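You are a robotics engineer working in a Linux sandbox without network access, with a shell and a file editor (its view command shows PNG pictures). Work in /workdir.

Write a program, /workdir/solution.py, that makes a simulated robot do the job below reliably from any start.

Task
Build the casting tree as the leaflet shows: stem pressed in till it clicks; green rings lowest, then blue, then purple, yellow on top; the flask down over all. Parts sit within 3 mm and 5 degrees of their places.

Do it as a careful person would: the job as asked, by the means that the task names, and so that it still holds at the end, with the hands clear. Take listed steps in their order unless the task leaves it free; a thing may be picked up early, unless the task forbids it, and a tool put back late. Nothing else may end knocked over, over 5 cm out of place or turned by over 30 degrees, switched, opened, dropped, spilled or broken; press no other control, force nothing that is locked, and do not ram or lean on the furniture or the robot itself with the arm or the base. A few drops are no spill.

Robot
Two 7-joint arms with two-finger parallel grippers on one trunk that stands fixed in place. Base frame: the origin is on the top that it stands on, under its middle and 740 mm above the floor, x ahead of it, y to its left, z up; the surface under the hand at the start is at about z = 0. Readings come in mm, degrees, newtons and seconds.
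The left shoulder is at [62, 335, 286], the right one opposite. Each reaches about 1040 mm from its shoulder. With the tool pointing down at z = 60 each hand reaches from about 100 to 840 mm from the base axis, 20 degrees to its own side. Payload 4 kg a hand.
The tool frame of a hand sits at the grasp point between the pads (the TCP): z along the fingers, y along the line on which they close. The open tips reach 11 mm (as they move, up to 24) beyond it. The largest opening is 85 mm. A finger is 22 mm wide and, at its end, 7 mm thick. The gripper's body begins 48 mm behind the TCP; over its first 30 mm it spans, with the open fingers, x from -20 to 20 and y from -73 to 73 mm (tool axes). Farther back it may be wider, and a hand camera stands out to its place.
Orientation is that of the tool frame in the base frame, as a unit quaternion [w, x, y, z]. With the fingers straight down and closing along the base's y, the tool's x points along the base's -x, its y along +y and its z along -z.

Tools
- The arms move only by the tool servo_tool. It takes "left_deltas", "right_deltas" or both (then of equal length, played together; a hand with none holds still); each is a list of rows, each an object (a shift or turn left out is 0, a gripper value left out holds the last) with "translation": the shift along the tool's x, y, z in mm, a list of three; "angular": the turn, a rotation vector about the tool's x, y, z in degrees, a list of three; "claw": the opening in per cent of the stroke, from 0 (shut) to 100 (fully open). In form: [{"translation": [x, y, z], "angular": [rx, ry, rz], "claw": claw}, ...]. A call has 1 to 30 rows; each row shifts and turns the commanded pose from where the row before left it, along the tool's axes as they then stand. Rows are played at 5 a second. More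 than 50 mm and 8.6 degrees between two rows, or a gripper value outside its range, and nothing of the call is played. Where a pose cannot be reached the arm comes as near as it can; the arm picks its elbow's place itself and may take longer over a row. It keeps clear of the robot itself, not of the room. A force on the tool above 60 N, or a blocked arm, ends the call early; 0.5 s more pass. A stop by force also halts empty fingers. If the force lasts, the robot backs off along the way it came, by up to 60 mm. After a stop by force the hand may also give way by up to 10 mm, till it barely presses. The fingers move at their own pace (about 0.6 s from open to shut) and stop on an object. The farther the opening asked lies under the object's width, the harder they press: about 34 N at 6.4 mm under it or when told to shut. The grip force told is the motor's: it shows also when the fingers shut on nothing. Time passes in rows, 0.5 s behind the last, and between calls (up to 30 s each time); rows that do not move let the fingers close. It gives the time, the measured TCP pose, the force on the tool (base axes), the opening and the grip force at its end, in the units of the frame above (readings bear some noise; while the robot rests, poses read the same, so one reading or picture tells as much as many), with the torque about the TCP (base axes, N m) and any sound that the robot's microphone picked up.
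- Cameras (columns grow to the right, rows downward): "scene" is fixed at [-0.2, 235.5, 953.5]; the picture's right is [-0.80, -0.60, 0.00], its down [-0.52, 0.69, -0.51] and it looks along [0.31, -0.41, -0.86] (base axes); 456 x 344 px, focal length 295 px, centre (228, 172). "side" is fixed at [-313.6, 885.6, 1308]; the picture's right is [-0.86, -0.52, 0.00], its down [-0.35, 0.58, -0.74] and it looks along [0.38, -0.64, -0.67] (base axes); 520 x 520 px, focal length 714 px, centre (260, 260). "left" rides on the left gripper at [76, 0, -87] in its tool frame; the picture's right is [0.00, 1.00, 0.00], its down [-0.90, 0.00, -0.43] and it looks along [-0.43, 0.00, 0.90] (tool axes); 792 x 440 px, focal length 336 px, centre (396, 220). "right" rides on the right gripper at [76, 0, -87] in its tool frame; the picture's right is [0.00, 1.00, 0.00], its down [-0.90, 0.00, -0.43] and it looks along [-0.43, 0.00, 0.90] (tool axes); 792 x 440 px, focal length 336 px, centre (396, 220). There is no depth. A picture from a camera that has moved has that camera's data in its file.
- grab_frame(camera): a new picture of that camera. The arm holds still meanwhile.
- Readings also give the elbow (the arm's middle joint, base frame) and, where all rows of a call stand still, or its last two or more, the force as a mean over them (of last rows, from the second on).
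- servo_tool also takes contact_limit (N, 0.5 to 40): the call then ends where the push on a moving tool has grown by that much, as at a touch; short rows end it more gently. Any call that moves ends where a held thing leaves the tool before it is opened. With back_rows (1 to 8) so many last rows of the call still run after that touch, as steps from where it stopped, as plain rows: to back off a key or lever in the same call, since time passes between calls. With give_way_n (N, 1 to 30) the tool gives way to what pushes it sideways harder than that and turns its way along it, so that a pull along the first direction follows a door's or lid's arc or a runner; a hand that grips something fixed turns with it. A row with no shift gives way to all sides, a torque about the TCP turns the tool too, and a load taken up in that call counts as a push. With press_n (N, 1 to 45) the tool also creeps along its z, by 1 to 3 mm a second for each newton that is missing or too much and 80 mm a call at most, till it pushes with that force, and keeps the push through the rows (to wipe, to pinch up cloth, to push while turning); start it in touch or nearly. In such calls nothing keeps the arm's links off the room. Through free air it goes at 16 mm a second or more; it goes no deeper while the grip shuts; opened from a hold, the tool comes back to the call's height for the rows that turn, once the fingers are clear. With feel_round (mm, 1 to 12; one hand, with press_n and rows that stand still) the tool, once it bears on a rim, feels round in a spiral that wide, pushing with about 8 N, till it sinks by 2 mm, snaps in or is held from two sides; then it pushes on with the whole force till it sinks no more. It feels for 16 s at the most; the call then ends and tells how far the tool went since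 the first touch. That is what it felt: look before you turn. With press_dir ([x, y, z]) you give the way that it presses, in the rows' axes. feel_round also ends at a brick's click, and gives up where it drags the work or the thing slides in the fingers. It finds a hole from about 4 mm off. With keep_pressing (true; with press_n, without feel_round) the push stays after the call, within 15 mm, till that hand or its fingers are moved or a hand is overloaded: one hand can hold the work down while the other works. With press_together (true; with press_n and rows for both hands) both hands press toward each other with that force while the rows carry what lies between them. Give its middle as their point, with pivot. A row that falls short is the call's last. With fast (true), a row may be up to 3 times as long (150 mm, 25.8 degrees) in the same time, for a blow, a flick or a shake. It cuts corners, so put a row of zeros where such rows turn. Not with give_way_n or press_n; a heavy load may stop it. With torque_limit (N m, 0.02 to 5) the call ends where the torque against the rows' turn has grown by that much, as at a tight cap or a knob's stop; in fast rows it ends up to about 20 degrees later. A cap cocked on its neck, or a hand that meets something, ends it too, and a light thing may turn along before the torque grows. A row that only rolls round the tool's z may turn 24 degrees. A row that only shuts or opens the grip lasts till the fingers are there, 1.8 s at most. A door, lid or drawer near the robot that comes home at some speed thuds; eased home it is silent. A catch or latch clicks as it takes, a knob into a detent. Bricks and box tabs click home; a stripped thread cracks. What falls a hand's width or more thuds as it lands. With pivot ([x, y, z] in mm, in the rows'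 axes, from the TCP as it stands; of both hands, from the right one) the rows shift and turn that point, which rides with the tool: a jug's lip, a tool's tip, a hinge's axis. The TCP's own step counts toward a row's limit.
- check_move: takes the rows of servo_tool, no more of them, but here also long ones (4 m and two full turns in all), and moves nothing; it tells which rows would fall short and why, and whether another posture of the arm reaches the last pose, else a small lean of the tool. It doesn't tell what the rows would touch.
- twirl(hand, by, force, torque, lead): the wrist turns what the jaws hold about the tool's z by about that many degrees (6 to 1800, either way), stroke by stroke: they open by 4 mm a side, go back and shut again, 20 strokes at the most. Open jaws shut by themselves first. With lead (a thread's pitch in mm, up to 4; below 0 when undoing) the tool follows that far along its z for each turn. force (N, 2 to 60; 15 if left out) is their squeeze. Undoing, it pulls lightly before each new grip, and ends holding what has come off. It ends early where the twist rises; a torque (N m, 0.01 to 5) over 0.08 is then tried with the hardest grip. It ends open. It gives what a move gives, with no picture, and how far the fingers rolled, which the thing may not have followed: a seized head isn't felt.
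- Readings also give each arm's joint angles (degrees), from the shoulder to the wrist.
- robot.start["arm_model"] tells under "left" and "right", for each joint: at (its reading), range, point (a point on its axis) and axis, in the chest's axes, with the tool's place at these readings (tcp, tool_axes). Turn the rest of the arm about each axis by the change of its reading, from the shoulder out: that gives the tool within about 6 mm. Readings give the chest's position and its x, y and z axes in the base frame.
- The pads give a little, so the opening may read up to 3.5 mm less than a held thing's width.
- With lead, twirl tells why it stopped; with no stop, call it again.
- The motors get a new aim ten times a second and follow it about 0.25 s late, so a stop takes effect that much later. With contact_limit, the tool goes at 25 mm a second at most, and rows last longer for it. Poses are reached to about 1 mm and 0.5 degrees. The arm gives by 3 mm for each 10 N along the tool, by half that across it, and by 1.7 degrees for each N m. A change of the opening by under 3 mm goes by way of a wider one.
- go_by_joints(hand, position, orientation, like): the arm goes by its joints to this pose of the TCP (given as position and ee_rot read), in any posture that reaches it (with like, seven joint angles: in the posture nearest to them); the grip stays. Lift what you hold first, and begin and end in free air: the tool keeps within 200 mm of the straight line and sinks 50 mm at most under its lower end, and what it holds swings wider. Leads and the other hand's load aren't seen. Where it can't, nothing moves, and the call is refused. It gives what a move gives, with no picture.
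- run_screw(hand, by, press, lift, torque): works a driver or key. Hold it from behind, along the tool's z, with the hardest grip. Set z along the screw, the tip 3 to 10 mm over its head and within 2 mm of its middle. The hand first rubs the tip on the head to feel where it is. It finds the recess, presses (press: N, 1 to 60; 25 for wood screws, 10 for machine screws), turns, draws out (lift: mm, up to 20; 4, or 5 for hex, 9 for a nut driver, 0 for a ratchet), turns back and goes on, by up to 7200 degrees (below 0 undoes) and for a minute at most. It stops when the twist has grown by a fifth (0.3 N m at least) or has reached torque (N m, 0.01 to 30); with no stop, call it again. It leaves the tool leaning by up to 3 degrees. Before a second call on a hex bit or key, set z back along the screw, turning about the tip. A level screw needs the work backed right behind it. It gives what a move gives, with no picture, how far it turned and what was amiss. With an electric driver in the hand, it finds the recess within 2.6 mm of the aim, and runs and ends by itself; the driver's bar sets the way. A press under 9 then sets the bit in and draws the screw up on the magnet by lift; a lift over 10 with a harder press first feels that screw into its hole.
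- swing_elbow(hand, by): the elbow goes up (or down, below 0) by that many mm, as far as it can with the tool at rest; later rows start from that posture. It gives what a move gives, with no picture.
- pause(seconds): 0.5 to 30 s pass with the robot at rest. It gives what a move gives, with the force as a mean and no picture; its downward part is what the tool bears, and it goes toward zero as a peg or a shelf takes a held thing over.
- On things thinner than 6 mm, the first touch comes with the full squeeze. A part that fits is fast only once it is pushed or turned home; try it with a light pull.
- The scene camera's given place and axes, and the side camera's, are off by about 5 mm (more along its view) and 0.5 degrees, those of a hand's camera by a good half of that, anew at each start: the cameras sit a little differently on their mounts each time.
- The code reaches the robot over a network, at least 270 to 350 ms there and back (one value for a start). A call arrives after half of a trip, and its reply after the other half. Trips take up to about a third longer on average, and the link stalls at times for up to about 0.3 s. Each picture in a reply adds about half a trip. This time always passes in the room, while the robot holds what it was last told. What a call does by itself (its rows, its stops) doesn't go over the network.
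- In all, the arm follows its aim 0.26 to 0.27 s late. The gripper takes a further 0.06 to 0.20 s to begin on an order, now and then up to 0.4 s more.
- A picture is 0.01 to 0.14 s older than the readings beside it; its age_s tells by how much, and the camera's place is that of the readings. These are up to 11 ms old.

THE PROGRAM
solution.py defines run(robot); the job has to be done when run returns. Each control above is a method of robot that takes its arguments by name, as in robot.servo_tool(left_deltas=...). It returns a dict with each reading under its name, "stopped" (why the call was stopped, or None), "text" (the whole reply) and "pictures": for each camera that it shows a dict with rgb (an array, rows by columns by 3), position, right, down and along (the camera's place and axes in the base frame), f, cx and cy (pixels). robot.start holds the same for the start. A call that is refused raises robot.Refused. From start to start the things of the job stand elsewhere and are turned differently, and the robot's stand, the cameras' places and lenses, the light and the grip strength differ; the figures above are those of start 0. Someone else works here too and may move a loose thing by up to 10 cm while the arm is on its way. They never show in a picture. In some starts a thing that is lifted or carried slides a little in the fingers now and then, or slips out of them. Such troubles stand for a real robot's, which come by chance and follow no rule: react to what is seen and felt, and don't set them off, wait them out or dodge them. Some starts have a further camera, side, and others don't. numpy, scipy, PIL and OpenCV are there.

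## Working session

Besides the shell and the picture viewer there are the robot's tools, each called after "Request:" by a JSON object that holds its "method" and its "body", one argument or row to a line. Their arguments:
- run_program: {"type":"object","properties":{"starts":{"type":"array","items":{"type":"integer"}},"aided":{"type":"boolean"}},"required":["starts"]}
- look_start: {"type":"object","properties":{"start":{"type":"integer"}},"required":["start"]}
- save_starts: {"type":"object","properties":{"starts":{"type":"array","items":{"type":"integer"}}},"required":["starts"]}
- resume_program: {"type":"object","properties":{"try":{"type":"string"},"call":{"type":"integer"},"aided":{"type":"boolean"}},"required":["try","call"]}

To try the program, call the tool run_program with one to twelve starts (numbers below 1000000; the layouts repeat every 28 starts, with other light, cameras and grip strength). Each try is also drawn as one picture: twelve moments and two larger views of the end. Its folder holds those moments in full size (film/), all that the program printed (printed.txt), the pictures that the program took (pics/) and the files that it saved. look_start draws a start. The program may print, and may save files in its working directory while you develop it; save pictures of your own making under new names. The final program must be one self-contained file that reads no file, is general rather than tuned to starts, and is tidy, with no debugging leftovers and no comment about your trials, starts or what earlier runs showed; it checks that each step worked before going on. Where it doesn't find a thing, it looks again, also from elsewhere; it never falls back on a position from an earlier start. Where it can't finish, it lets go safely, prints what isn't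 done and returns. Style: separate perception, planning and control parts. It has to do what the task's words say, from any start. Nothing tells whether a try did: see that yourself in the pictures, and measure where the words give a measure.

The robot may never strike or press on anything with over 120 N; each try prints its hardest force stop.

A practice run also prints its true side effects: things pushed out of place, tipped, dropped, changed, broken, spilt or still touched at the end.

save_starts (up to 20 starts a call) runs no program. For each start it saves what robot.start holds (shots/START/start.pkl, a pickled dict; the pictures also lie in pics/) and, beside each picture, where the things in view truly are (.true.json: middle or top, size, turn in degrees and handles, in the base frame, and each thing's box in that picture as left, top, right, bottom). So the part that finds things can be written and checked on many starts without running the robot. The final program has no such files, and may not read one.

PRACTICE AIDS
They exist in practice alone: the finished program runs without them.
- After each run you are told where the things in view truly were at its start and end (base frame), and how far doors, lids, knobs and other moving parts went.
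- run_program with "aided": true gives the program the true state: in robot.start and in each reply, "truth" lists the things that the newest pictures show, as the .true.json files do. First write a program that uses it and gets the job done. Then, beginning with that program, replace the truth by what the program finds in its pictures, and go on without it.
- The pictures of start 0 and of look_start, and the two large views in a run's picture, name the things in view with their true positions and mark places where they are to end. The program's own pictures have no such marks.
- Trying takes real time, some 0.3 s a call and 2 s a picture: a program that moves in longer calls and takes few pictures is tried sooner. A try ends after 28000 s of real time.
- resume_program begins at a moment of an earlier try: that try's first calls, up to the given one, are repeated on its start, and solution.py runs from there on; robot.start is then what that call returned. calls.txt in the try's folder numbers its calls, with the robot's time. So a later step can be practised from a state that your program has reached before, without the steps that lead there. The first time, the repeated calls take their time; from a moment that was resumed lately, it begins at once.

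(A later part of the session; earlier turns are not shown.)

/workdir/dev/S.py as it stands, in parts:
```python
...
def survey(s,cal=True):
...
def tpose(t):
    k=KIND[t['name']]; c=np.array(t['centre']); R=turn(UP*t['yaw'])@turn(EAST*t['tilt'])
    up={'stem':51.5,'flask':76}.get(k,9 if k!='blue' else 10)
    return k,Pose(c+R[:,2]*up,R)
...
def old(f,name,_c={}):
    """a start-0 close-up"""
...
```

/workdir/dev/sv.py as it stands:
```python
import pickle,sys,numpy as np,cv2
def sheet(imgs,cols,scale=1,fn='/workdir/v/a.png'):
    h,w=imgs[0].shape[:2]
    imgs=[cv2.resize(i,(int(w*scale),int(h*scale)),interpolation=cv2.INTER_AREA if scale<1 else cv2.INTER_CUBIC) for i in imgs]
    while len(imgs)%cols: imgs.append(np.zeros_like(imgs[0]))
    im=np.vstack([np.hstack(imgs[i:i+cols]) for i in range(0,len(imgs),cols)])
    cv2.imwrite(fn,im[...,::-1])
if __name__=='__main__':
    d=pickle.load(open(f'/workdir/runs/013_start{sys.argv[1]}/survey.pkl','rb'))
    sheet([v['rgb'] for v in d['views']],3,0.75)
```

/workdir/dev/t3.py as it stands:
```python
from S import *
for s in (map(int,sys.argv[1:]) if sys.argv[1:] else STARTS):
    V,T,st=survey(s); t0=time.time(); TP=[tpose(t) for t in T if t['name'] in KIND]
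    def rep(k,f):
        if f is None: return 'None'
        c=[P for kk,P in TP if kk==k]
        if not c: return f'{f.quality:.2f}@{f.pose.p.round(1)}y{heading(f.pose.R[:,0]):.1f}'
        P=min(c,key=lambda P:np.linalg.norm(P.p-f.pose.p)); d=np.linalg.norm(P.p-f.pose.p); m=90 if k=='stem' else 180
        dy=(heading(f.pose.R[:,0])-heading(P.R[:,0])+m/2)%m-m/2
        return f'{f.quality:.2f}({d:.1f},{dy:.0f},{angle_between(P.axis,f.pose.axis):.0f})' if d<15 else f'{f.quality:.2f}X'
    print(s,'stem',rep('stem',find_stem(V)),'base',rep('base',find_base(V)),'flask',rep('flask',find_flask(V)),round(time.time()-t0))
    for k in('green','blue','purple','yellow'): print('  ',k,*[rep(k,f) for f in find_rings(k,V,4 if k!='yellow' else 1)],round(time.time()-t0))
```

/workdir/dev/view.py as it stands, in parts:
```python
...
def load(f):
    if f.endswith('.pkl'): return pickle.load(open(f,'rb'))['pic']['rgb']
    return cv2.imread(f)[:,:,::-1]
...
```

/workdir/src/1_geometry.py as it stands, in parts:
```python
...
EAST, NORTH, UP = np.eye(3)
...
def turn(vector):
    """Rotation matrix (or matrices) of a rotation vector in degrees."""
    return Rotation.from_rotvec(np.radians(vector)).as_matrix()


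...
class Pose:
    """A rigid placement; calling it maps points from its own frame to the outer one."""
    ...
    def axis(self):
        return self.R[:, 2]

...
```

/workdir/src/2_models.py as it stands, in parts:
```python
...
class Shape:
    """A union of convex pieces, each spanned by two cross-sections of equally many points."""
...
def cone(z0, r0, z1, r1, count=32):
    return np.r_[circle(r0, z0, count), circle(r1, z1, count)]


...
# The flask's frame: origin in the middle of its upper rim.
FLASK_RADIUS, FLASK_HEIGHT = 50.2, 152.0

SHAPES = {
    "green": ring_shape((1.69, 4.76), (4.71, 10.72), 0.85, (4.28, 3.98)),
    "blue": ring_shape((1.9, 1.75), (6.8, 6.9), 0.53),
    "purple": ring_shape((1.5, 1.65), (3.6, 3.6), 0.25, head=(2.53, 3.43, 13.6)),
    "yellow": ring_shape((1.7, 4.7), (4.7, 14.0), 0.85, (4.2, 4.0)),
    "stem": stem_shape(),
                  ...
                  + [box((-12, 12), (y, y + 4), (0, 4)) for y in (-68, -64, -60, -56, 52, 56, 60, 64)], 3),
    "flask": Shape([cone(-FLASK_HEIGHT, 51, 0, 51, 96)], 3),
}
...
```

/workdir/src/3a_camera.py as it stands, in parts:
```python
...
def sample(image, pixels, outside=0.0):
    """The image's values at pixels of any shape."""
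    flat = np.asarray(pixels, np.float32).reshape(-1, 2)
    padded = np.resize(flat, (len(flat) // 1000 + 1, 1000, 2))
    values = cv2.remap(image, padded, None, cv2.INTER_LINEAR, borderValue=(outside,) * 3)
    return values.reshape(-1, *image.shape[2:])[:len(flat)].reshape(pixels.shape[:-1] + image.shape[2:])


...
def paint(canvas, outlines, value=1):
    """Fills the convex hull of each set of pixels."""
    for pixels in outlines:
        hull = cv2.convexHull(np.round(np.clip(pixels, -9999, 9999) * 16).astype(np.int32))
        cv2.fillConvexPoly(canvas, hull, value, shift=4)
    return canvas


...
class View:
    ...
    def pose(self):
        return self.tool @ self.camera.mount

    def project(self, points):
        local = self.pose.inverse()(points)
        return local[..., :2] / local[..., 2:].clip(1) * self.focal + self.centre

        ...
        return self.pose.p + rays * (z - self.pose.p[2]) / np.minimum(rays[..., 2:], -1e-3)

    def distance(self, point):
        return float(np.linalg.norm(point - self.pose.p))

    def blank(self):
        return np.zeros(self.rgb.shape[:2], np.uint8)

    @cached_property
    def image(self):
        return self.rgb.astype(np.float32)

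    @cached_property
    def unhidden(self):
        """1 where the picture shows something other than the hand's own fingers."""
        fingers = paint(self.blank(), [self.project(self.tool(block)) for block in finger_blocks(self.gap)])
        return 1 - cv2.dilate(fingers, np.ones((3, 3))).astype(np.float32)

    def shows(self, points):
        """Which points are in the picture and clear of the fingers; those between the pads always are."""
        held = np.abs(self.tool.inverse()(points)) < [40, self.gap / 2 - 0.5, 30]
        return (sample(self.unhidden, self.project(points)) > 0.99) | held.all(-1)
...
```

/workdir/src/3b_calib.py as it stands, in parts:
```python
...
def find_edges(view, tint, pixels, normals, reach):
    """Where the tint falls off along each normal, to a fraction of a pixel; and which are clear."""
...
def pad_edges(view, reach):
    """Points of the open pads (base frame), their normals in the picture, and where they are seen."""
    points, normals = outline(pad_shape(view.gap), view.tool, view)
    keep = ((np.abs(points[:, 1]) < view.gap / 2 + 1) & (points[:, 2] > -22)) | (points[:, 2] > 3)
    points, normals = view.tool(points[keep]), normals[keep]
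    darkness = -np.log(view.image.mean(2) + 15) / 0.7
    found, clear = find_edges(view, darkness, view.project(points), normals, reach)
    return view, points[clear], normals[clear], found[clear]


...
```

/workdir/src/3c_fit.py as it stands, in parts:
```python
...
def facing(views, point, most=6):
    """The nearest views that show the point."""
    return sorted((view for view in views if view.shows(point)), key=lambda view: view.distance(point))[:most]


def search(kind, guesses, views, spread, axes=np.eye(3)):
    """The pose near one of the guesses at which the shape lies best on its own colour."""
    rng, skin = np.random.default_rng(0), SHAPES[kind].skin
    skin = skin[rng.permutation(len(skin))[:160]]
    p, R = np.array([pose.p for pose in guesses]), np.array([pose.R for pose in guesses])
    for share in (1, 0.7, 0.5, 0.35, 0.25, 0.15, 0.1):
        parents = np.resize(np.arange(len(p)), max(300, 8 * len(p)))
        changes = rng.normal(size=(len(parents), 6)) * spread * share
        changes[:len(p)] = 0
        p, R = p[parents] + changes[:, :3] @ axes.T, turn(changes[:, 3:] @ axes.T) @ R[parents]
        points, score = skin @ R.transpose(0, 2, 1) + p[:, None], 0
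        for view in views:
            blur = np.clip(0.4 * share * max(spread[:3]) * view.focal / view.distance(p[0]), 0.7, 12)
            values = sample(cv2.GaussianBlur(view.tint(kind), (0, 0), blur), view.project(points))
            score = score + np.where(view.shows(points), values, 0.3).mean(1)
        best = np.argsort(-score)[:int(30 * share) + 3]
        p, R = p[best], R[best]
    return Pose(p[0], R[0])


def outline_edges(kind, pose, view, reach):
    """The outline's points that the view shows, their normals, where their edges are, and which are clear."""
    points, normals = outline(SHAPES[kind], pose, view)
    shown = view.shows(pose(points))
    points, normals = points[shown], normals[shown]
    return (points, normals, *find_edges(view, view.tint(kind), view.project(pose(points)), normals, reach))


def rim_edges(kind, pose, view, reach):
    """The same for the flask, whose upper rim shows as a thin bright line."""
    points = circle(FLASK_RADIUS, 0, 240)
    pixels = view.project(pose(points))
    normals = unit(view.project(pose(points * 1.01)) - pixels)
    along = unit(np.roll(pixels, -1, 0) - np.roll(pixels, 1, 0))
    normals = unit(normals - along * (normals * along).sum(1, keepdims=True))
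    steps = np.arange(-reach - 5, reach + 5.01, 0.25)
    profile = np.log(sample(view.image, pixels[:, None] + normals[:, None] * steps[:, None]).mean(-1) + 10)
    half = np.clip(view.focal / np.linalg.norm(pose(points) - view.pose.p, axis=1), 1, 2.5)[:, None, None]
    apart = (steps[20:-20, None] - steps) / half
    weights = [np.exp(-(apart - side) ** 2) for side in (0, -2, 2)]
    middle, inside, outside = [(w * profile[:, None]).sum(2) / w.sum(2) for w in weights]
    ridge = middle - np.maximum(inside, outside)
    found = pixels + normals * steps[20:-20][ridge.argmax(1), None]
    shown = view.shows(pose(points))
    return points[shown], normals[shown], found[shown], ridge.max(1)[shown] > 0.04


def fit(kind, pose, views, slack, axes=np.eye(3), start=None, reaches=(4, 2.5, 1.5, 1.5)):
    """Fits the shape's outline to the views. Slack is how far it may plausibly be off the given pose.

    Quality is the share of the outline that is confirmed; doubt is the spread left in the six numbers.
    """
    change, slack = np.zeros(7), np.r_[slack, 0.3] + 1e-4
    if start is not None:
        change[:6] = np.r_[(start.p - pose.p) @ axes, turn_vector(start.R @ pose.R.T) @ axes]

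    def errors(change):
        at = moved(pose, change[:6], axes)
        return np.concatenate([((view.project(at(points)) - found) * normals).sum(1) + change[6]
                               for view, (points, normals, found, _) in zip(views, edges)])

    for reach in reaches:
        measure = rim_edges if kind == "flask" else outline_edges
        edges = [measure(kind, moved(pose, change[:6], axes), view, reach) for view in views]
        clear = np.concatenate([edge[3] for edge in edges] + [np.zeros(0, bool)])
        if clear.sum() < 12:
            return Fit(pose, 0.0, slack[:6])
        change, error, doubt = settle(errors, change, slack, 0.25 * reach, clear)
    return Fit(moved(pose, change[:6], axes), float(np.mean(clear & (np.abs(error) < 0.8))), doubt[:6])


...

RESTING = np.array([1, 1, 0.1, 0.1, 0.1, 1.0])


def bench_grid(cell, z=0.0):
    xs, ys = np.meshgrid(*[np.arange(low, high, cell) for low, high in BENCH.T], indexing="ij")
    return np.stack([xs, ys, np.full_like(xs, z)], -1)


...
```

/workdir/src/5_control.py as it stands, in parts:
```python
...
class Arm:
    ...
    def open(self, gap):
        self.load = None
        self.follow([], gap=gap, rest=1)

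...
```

View /workdir/v/a.png

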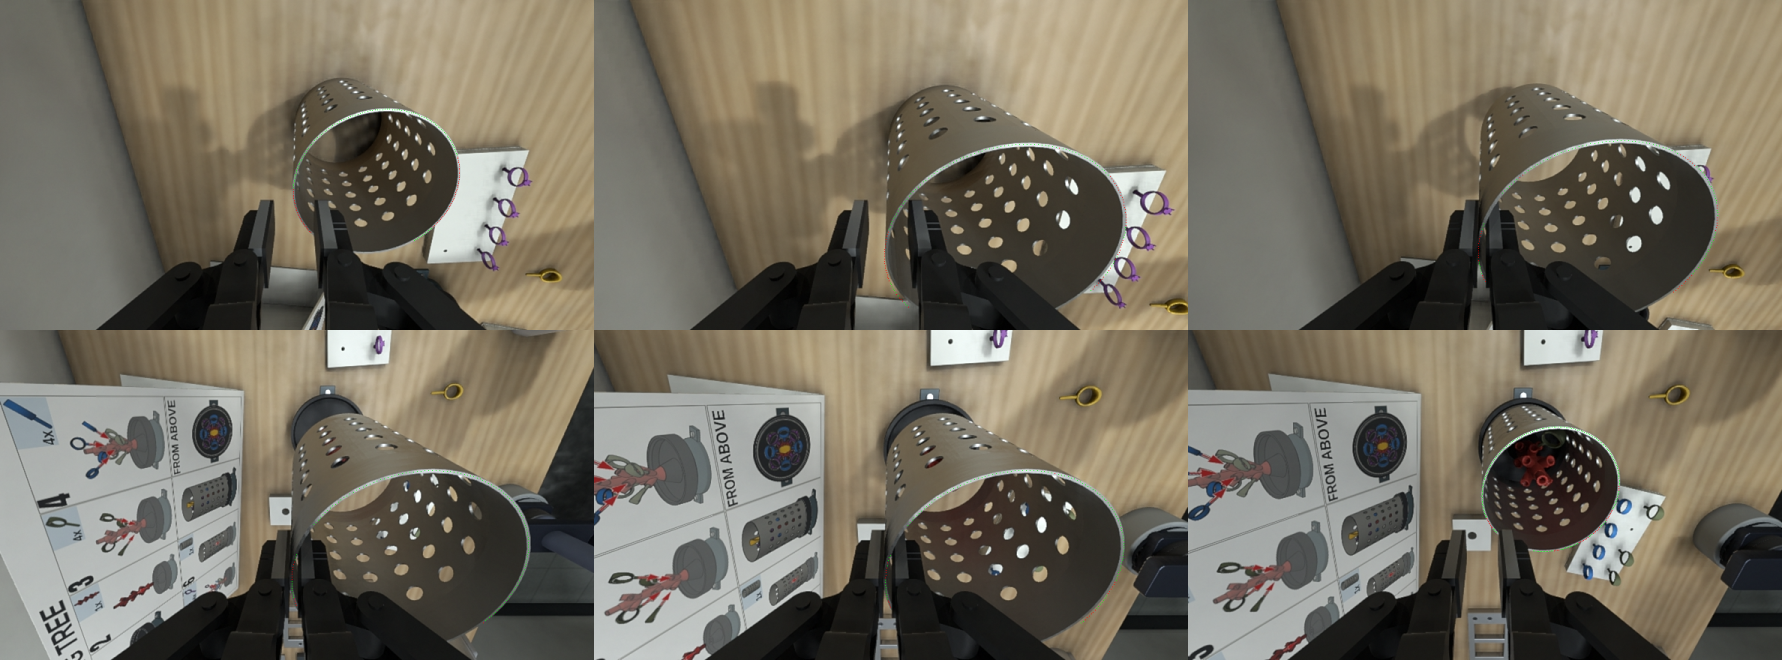

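```bash
cd /workdir; python3 - <<'E'
p='src/3c_fit.py'; s=open(p).read()
a=s.index("def search("); b=s.index("def outline_edges")
s=s[:a]+'''def search(kind, guesses, views, spread, axes=np.eye(3)):
    """The pose near one of the guesses at which the shape lies on its own colour and covers it best."""
    rng, shape, windows = np.random.default_rng(0), SHAPES[kind], []
    skin = shape.skin[rng.permutation(len(shape.skin))[:120]]
    p, R = np.array([pose.p for pose in guesses]), np.array([pose.R for pose in guesses])
    middle = (p + R @ shape.middle).mean(0)
    for view in views:
        scale = view.focal / view.distance(middle)
        half = int(scale * (1.3 * shape.radius + 2 * max(spread[:3]))) + 2
        corner = np.round(view.project(middle)) - half
        tint = sample(view.tint(kind), np.mgrid[:2 * half, :2 * half].T + corner)
        spots = np.argwhere(tint.T > 0.5).astype(np.float32)
        windows.append((view, scale, corner, tint, spots[rng.permutation(len(spots))[:50]]))
    for share in (1, 0.7, 0.5, 0.35, 0.25, 0.15, 0.1):
        parents = np.resize(np.arange(len(p)), max(200, 8 * len(p)))
        changes = rng.normal(size=(len(parents), 6)) * spread * share
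        changes[:len(p)] = 0
        p, R = p[parents] + changes[:, :3] @ axes.T, turn(changes[:, 3:] @ axes.T) @ R[parents]
        points, score = skin @ R.transpose(0, 2, 1) + p[:, None], np.zeros(len(p))
        for view, scale, corner, tint, spots in windows:
            pixels = (view.project(points) - corner).astype(np.float32)
            blur = np.clip(0.4 * share * max(spread[:3]) * scale, 0.7, 12)
            score += sample(cv2.GaussianBlur(tint, (0, 0), blur), pixels).mean(1)
            if len(spots) > 5:
                squares = ((pixels ** 2).sum(2)[..., None] - 2 * pixels @ spots.T).min(1) + (spots ** 2).sum(1)
                score += np.exp(-squares / (0.16 * shape.radius * scale) ** 2).mean(1)
        best = np.argsort(-score)[:int(25 * share) + 3]
        p, R = p[best], R[best]
    return Pose(p[0], R[0])


'''+s[b:]
s=s.replace('''    return (points, normals, *find_edges(view, view.tint(kind), view.project(pose(points)), normals, reach))
''','''    tint = view.darkness if kind == "flask" else view.tint(kind)
    edges = (points, normals, *find_edges(view, tint, view.project(pose(points)), normals, reach))
    if kind != "flask":
        return edges
    body = points[:, 2] < -10
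    return [np.concatenate([side[body], rim]) for side, rim in zip(edges, rim_edges(pose, view, reach))]
''')
s=s.replace('''def rim_edges(kind, pose, view, reach):
    """The same for the flask, whose upper rim shows as a thin bright line."""''','''def rim_edges(pose, view, reach):
    """The same for the flask's upper rim, which shows as a thin bright line."""''')
s=s.replace('''        measure = rim_edges if kind == "flask" else outline_edges
        edges = [measure(''','''        edges = [outline_edges(''')
s+='''def carve(views, flask):
    """Heights under which unknown things may stand: what lies before visible bench is free."""
    ground = bench_grid(CELL).astype(np.float32)
    heights = np.full(ground.shape[:2], CEILING)
    for view in views:
        hidden = paint(view.blank(), [view.project(flask(SHAPES["flask"].corners * 1.05))] if flask else [])
        bench = np.maximum.reduce([view.tint(kind) for kind in ("wood", "yellow")]) > 0.5
        bench = cv2.erode((bench * view.unhidden * (1 - hidden)).astype(np.float32), np.ones((4, 4)))
        for z in np.arange(0, min(CEILING, view.pose.p[2] - 40), 6.0):
            open_ = heights > z
            heights[open_] = np.where(sample(bench, view.project(ground[open_] + UP * z)) > 0.9, z, heights[open_])
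    return heights


'''
s=s.replace("RESTING = np.array([1, 1, 0.1, 0.1, 0.1, 1.0])\n","RESTING = np.array([1, 1, 0.1, 0.1, 0.1, 1.0])\nCELL, CEILING = 5.0, 275.0\n")
open(p,'w').write(s)
p='src/3b_calib.py'; s=open(p).read()
s=s.replace('''    darkness = -np.log(view.image.mean(2) + 15) / 0.7
    found, clear = find_edges(view, darkness,''','''    found, clear = find_edges(view, view.darkness,''')
open(p,'w').write(s)
p='src/3a_camera.py'; s=open(p).read()
s=s.replace('''    @cached_property
    def unhidden''','''    @cached_property
    def darkness(self):
        return -np.log(self.image.mean(2) + 15) / 0.7

    @cached_property
    def unhidden''')
open(p,'w').write(s)
E
cd dev; export OMP_NUM_THREADS=1 OPENBLAS_NUM_THREADS=1; cat > t7.py <<'E'
import S
from S import *
Vs=[old(f'009_start0/f{i}','right') for i in range(4)]+[old('012_start0/'+n,'right') for n in('fpre','fat')]
I=[old('012_start0/'+n,'right') for n in('flift','fover','fmid')]
for R,Ro in((50.2,51),(50.8,51),(50.8,52),(51.4,52),(50.2,50.5)):
    S.FLASK_RADIUS=R; SHAPES['flask']=Shape([cone(-152,Ro,0,Ro,96)],3)
    fs=[fit('flask',Pose([492,-448,152]),[v],[4,4,2,2,2,0],reaches=(8,4,2,1.5,1.5)) for v in Vs]
    print(R,Ro,np.array([f.pose.p[2] for f in fs]),np.array([f.quality for f in fs]),np.array([np.linalg.norm(f.pose([0,0,-152])[:2]-[492,-448]) for f in fs]))
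    for v in I:
        k,P=tpose([t for t in v.truth if 'flask' in t['name']][0]); f=fit('flask',Pose(P.p),[v],[4,4,2,2,2,0],reaches=(12,6,3,1.5,1.5)); print('    ',f.pose([0,0,-76])-P([0,0,-76]),f.pose.axis[:2]*57.3,round(f.quality,2),end='')
    print()
E
python3 t7.py & python3 t3.py 2 3 7 8; wait
```

```text
right [ 1.93 -4.47 -1.79  0.35 -0.18  0.07] [139.16 123.93 100.09]
50.2 51 [153.07 153.31 153.18 152.97 152.32 151.94] [0.96 0.5  0.64 0.74 0.39 0.4 ] [1.22 0.74 1.27 1.17 0.7  0.59]
     [-0.39 -0.42  1.06] [-0.49 -0.28] 0.52     [-0.28  0.44  0.17] [-0.53 -0.46] 0.48     [0.08 1.19 0.12] [-0.48 -1.02] 0.36
50.8 51 [151.03 151.81 151.38 151.1  151.06 151.92] [0.96 0.52 0.64 0.74 0.4  0.42] [1.29 0.82 1.25 1.02 0.85 0.6 ]
     [-0.51 -0.1   0.42] [-0.54  0.  ] 0.53     [-0.29  0.31 -0.35] [-0.68  0.08] 0.48     [ 0.13  1.25 -0.94] [-0.79 -0.51] 0.31
50.8 52 [151.03 151.48 151.27 151.08 150.99 150.56] [0.96 0.49 0.63 0.72 0.39 0.32] [1.29 1.94 1.91 2.12 1.89 2.15]
     [-1.33  1.09 -0.29] [-0.49 -0.56] 0.44     [-1.12  2.14 -1.07] [-0.59 -0.89] 0.45     [-0.76  2.57 -0.96] [-0.35 -1.28] 0.34
51.4 52 [148.98 149.94 149.45 149.22 149.63 150.03] [0.96 0.51 0.63 0.75 0.41 0.42] [1.59 2.14 1.97 2.1  2.07 1.92]
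     [-1.3   1.17 -0.75] [-0.53 -0.14] 0.5     [-1.21  1.84 -1.63] [-0.59 -0.2 ] 0.49     [-0.87  2.81 -1.75] [-0.57 -0.89] 0.33
50.2 50.5 [153.07 153.43 153.23 152.97 152.42 152.72] [0.96 0.51 0.63 0.75 0.4  0.41] [1.22 0.42 1.03 0.71 0.18 0.11]
     [-0.08 -0.83  1.3 ] [-0.5  -0.11] 0.52     [ 0.18 -0.53  0.57] [-0.65  0.01] 0.48     [0.53 0.6  0.41] [-0.57 -0.74] 0.3
2 stem 0.89(1.0,-0,0) base 0.84@[ 350.  -150.6   -1.2]y0.4 flask 0.52(0.5,88,0) 7
   green 0.56(1.0,7,1) 0.54(2.3,5,1) 0.41(1.4,11,0) 0.27(3.0,64,0) 12
   blue 0.73(0.8,1,1) 0.72(1.1,2,1) 0.67(1.0,2,1) 0.66(1.4,3,1) 0.18X 0.00X 19
   purple 0.79(0.4,-1,1) 0.68(1.2,1,1) 0.62(0.6,0,0) 0.56(0.9,0,1) 0.13X 0.06X 26
   yellow 0.53(0.5,1,1) 0.41X 0.31X 0.10X 30
3 stem 0.97(0.8,0,0) base 0.85@[349.4 -49.5  -0.7]y0.0 flask 0.68(0.4,-22,0) 6
   green 0.75(0.3,0,0) 0.71(0.4,-1,1) 0.66(0.7,0,0) 0.61(0.5,-1,0) 0.07X 13
   blue 0.89(1.2,0,1) 0.89(1.1,-1,1) 0.87(0.9,0,1) 0.86(0.7,-0,1) 0.17X 0.09X 0.00X 0.00X 22
   purple 0.75(1.6,-1,1) 0.71(1.2,-0,0) 0.57(1.6,-1,1) 0.52(1.1,-1,0) 0.26X 0.14X 0.00X 0.00X 31
   yellow 0.53(1.0,-2,2) 0.29X 0.07X 36
7 stem 0.89(0.4,-1,0) base 0.84@[299.7  -0.1  -0.8]y0.1 flask 0.67(0.6,23,0) 8
   green 0.72(0.7,1,1) 0.67(0.9,3,1) 0.67(1.1,4,0) 0.61(1.7,5,1) 0.06X 16
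   blue 0.85(0.7,1,1) 0.84(0.8,1,1) 0.83(0.7,0,1) 0.81(0.9,1,1) 0.14X 0.09X 0.00X 0.00X 24
   purple 0.70(1.1,0,1) 0.68(0.3,0,0) 0.58(0.6,1,1) 0.45(0.8,2,1) 0.16X 0.15X 0.03X 33
   yellow 0.41(1.7,-0,3) 0.24X 36
8 stem 0.93(0.9,-1,0) base 0.73@[349.7 -50.5  -0.8]y0.5 flask 0.57(1.0,-59,0) 7
   green 0.79(0.8,1,1) 0.76(1.2,1,1) 0.71(1.1,1,1) 0.70(1.0,4,1) 0.08X 0.04X 15
   blue 0.90(0.9,1,1) 0.89(0.5,1,1) 0.88(1.0,0,2) 0.87(0.6,1,1) 0.18X 0.11X 0.07X 0.00X 25
   purple 0.68(1.2,1,0) 0.62(1.2,0,1) 0.60(1.0,0,1) 0.59(0.5,0,1) 0.15X 0.14X 0.03X 34
   yellow 0.54(2.4,-0,2) 0.18X 0.08X 39
```

```bash
cd /workdir; sed -i 's/FLASK_RADIUS, FLASK_HEIGHT = 50.2, 152.0/FLASK_RADIUS, FLASK_HEIGHT = 50.5, 152.0/; s/cone(-FLASK_HEIGHT, 51, 0, 51, 96)/cone(-FLASK_HEIGHT, FLASK_RADIUS, 0, FLASK_RADIUS, 96)/' src/2_models.py; cd dev; export OMP_NUM_THREADS=1 OPENBLAS_NUM_THREADS=1; cat > t8.py <<'E'
from S import *
out=[]
for s in (2,3,11,18,23,7,10,27):
    V,T,st=survey(s); t=time.time(); fl=[tpose(t)[1] for t in T if 'flask' in t['name']][0]; H=carve(V,fl); print(s,time.time()-t,[ (t['centre'],t['yaw']) for t in T if 'casting tree' in t['name']][:1])
    im=cv2.applyColorMap((H/275*255).astype(np.uint8),cv2.COLORMAP_TURBO)[...,::-1]; im=cv2.resize(np.ascontiguousarray(im[::-1,::-1]),None,fx=2.2,fy=2.2,interpolation=0); out.append(im)
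V,T,st=survey(2); g=[tpose(t)[1] for t in T if 'signet' in t['name']]; c=np.mean([p.p for p in g],0); crops=[]
for v in facing(V,c,4):
    u=v.project(c); M=np.array([[3,0,224-3*u[0]],[0,3,163-3*u[1]]]); h,w=out[0].shape[:2]
    crops.append((cv2.warpAffine(v.rgb,M,(w,h)),cv2.warpAffine(np.dstack([v.tint('green'),v.tint('wood'),v.tint('blue')])*255,M,(w,h)).astype(np.uint8)))
sheet(out+[c[0] for c in crops]+[c[1] for c in crops],4)
E
python3 t8.py
```

```text
2 2.765152931213379 [([604.0, -123.0, 133.0], -90.0)]
3 2.682061195373535 [([603.0, -12.0, 133.0], -92.0)]
11 2.480837345123291 [([620.0, -74.0, 133.0], -91.0)]
18 2.7293453216552734 [([497.0, -54.0, 133.0], -91.0)]
23 2.3063228130340576 [([538.0, -47.0, 133.0], -85.0)]
7 2.2335550785064697 [([546.0, 133.0, 133.0], -91.0)]
10 2.2490718364715576 [([584.0, -27.0, 133.0], -90.0)]
27 2.38195538520813 [([626.0, 64.0, 133.0], -88.0)]
```

View /workdir/v/a.png

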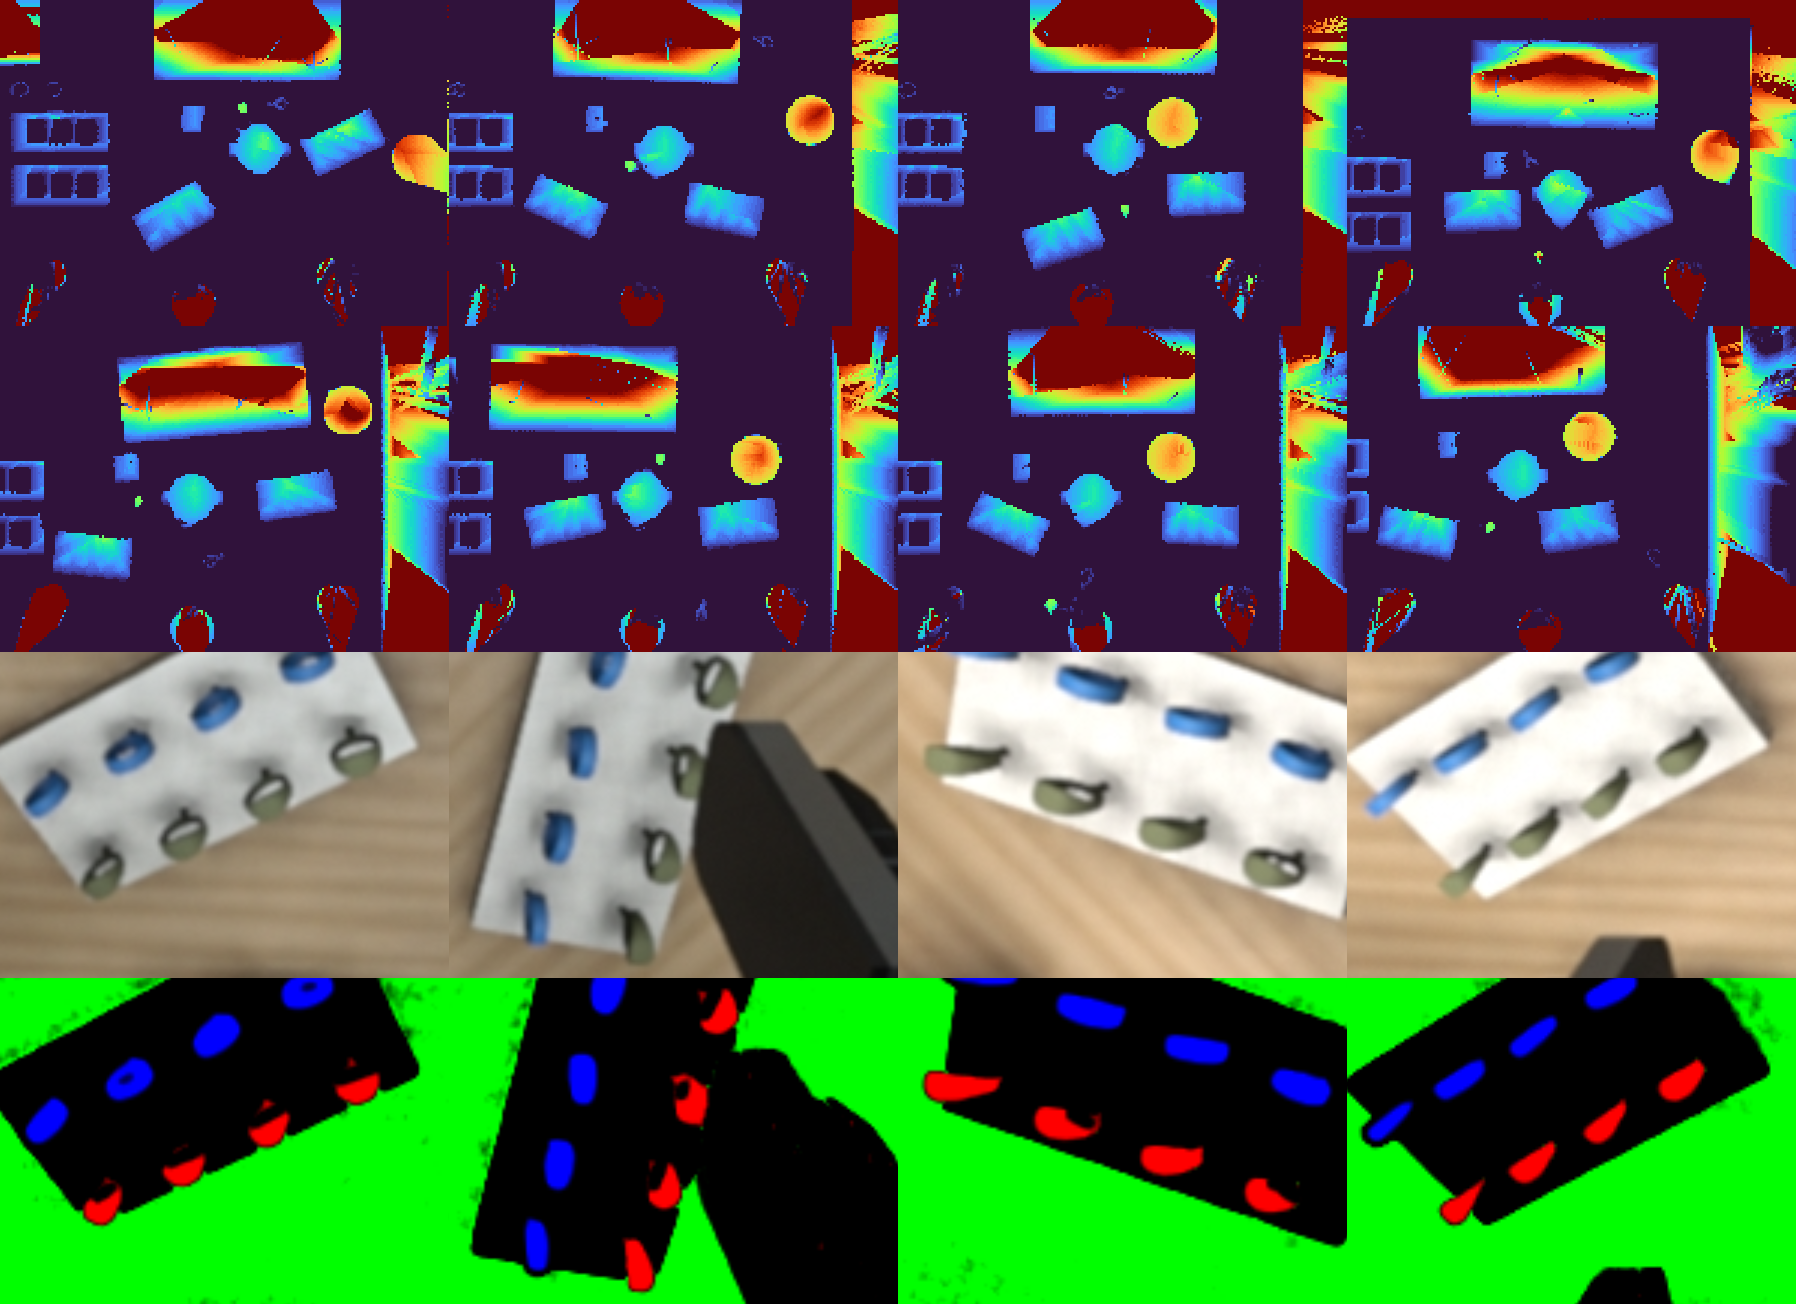

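```bash
cd /workdir/dev; python3 -c "
from S import *
d=pickle.load(open('/workdir/runs/013_start2/survey.pkl','rb'))['start']
for n in('left','right'):
    m=d['arm_model'][n]; print(np.array(m['range']).T); print(np.array(m['point'])); print(np.array(m['at']), m['tcp'])
"; cat ../runs/013_start2/printed.txt | cut -c1-200 | head -20; cat ../runs/013_start2/calls.txt | head -8 | cut -c1-200
```

```text
[[-175. -126. -175.    2. -175. -117. -175.]
 [ 175.  126.  175.  145.  175.  117.  175.]]
[[  60.   330.  -128.3]
 [  62.6  334.7    0. ]
 [ 184.5  275.9  161.2]
 [ 299.5  206.5  323.3]
 [ 460.    73.5  326.3]
 [ 543.5    8.2  327.4]
 [ 543.4    8.   160. ]]
[ 28.45  39.99 -12.38  50.06   7.91  90.58 142.04] [543.4, 8.0, 17.9]
[[-175. -126. -175.    2. -175. -117. -175.]
 [ 175.  126.  175.  145.  175.  117.  175.]]
[[  60.  -330.  -128.3]
 [  65.1 -328.3    0. ]
 [ 110.3 -443.2  170.4]
 [ 146.3 -556.1  344.4]
 [ 312.3 -431.5  363.9]
 [ 398.2 -370.1  372. ]
 [ 398.3 -369.9  204.6]]
[108.53 -35.9   73.65  96.22  34.4   94.33 144.53] [398.5, -369.9, 62.5]
left [-24.   1.  10.  92.  -0.  87. -56.] [30.] [  5.8   0.6  40.5  92.6  -0.3  86.7 -55.2] [1.4 0.3 0. ] 10.4
right [  1.   5.  15.  96.  -1.  79. -82.] [38.] [ 41.2   7.   60.2  97.2  -6.   79.4 -75. ] [ 0.1  0.5 -0.2] 20.6
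right [  7.  14.   9.  86.  -2.  81. -48.] [36.] [ 34.9  16.5  47.5  86.7 -12.   82.2 -36.9] [ 0.5  0.2 -1. ] 23.7
right [ 14.  14.   4.  85.   2.  67. -11.] [50.] [36.8 15.2 34.5 85.5 -8.1 68.  -2.1] [0.  0.4 0.6] 26.9
right [ 34.   3.   6.  98.  -2.  82. -28.] [35.] [ 53.9   3.   27.3  98.9  -3.3  82.1 -26. ] [ 0.9 -0.1 -0.7] 29.9
right [23.  5. -5. 97. -4. 69. 23.] [48.] [49.   4.7 24.  97.5 -6.6 69.3 26.6] [-0.7  0.1  0.1] 33.2
right [-14.  -4. -13. 105.  -1.  79.  83.] [38.] [ 41.   -6.   37.3 106.    3.7  78.9  77.5] [ 0.5 -0.2 -0.5] 36.1
right [-40.  10.   8.  82.  -1.  88. -42.] [29.] [  3.3  16.3  67.7  82.9 -14.9  90.7 -26.7] [ 0.3 -1.   0.2] 42.7
left [  26.    5.   18.   97.   -2.   79. -103.] [38.] [  27.9    4.8   19.8   96.7   -1.6   78.8 -102.9] [ 0.1 -1.1 -1. ] 45.5
left [ 26.  16.  11.  82.  -3.  82. -64.] [35.] [ 29.7  16.4  17.1  82.6  -4.9  81.5 -62.4] [ 0.3  0.4 -1.9] 48.6
left [ 32.  20.   7.  77.   4.  71. -27.] [46.] [ 31.9  20.1   7.   76.5   3.7  71.2 -26.3] [-0.2 -0.2 -0.4] 51.8
left [ 51.  14.   8.  86.  -5.  84. -42.] [33.] [ 44.5  13.5  -0.3  85.8  -2.6  83.3 -44.5] [-0.8  1.3  0.4] 54.9
left [43. 15.  0. 84. -1. 71.  7.] [46.] [37.5 15.4 -7.6 84.3  1.  70.3  5. ] [-0.1  0.1 -0.3] 58.1
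left [ 14.   0. -10. 101.   0.  79.  57.] [38.] [ 2.030e+01  3.000e-01 -4.900e+00  1.013e+02  1.000e-01  7.830e+01
  5.670e+01] [-0.7 -2.7 -1.3] 60.9
1 7.0 s servo_tool
2 10.4 s servo_tool
3 17.4 s servo_tool
4 20.6 s servo_tool
5 20.9 s grab_frame
6 23.7 s servo_tool
7 24.0 s grab_frame
8 26.9 s servo_tool
```

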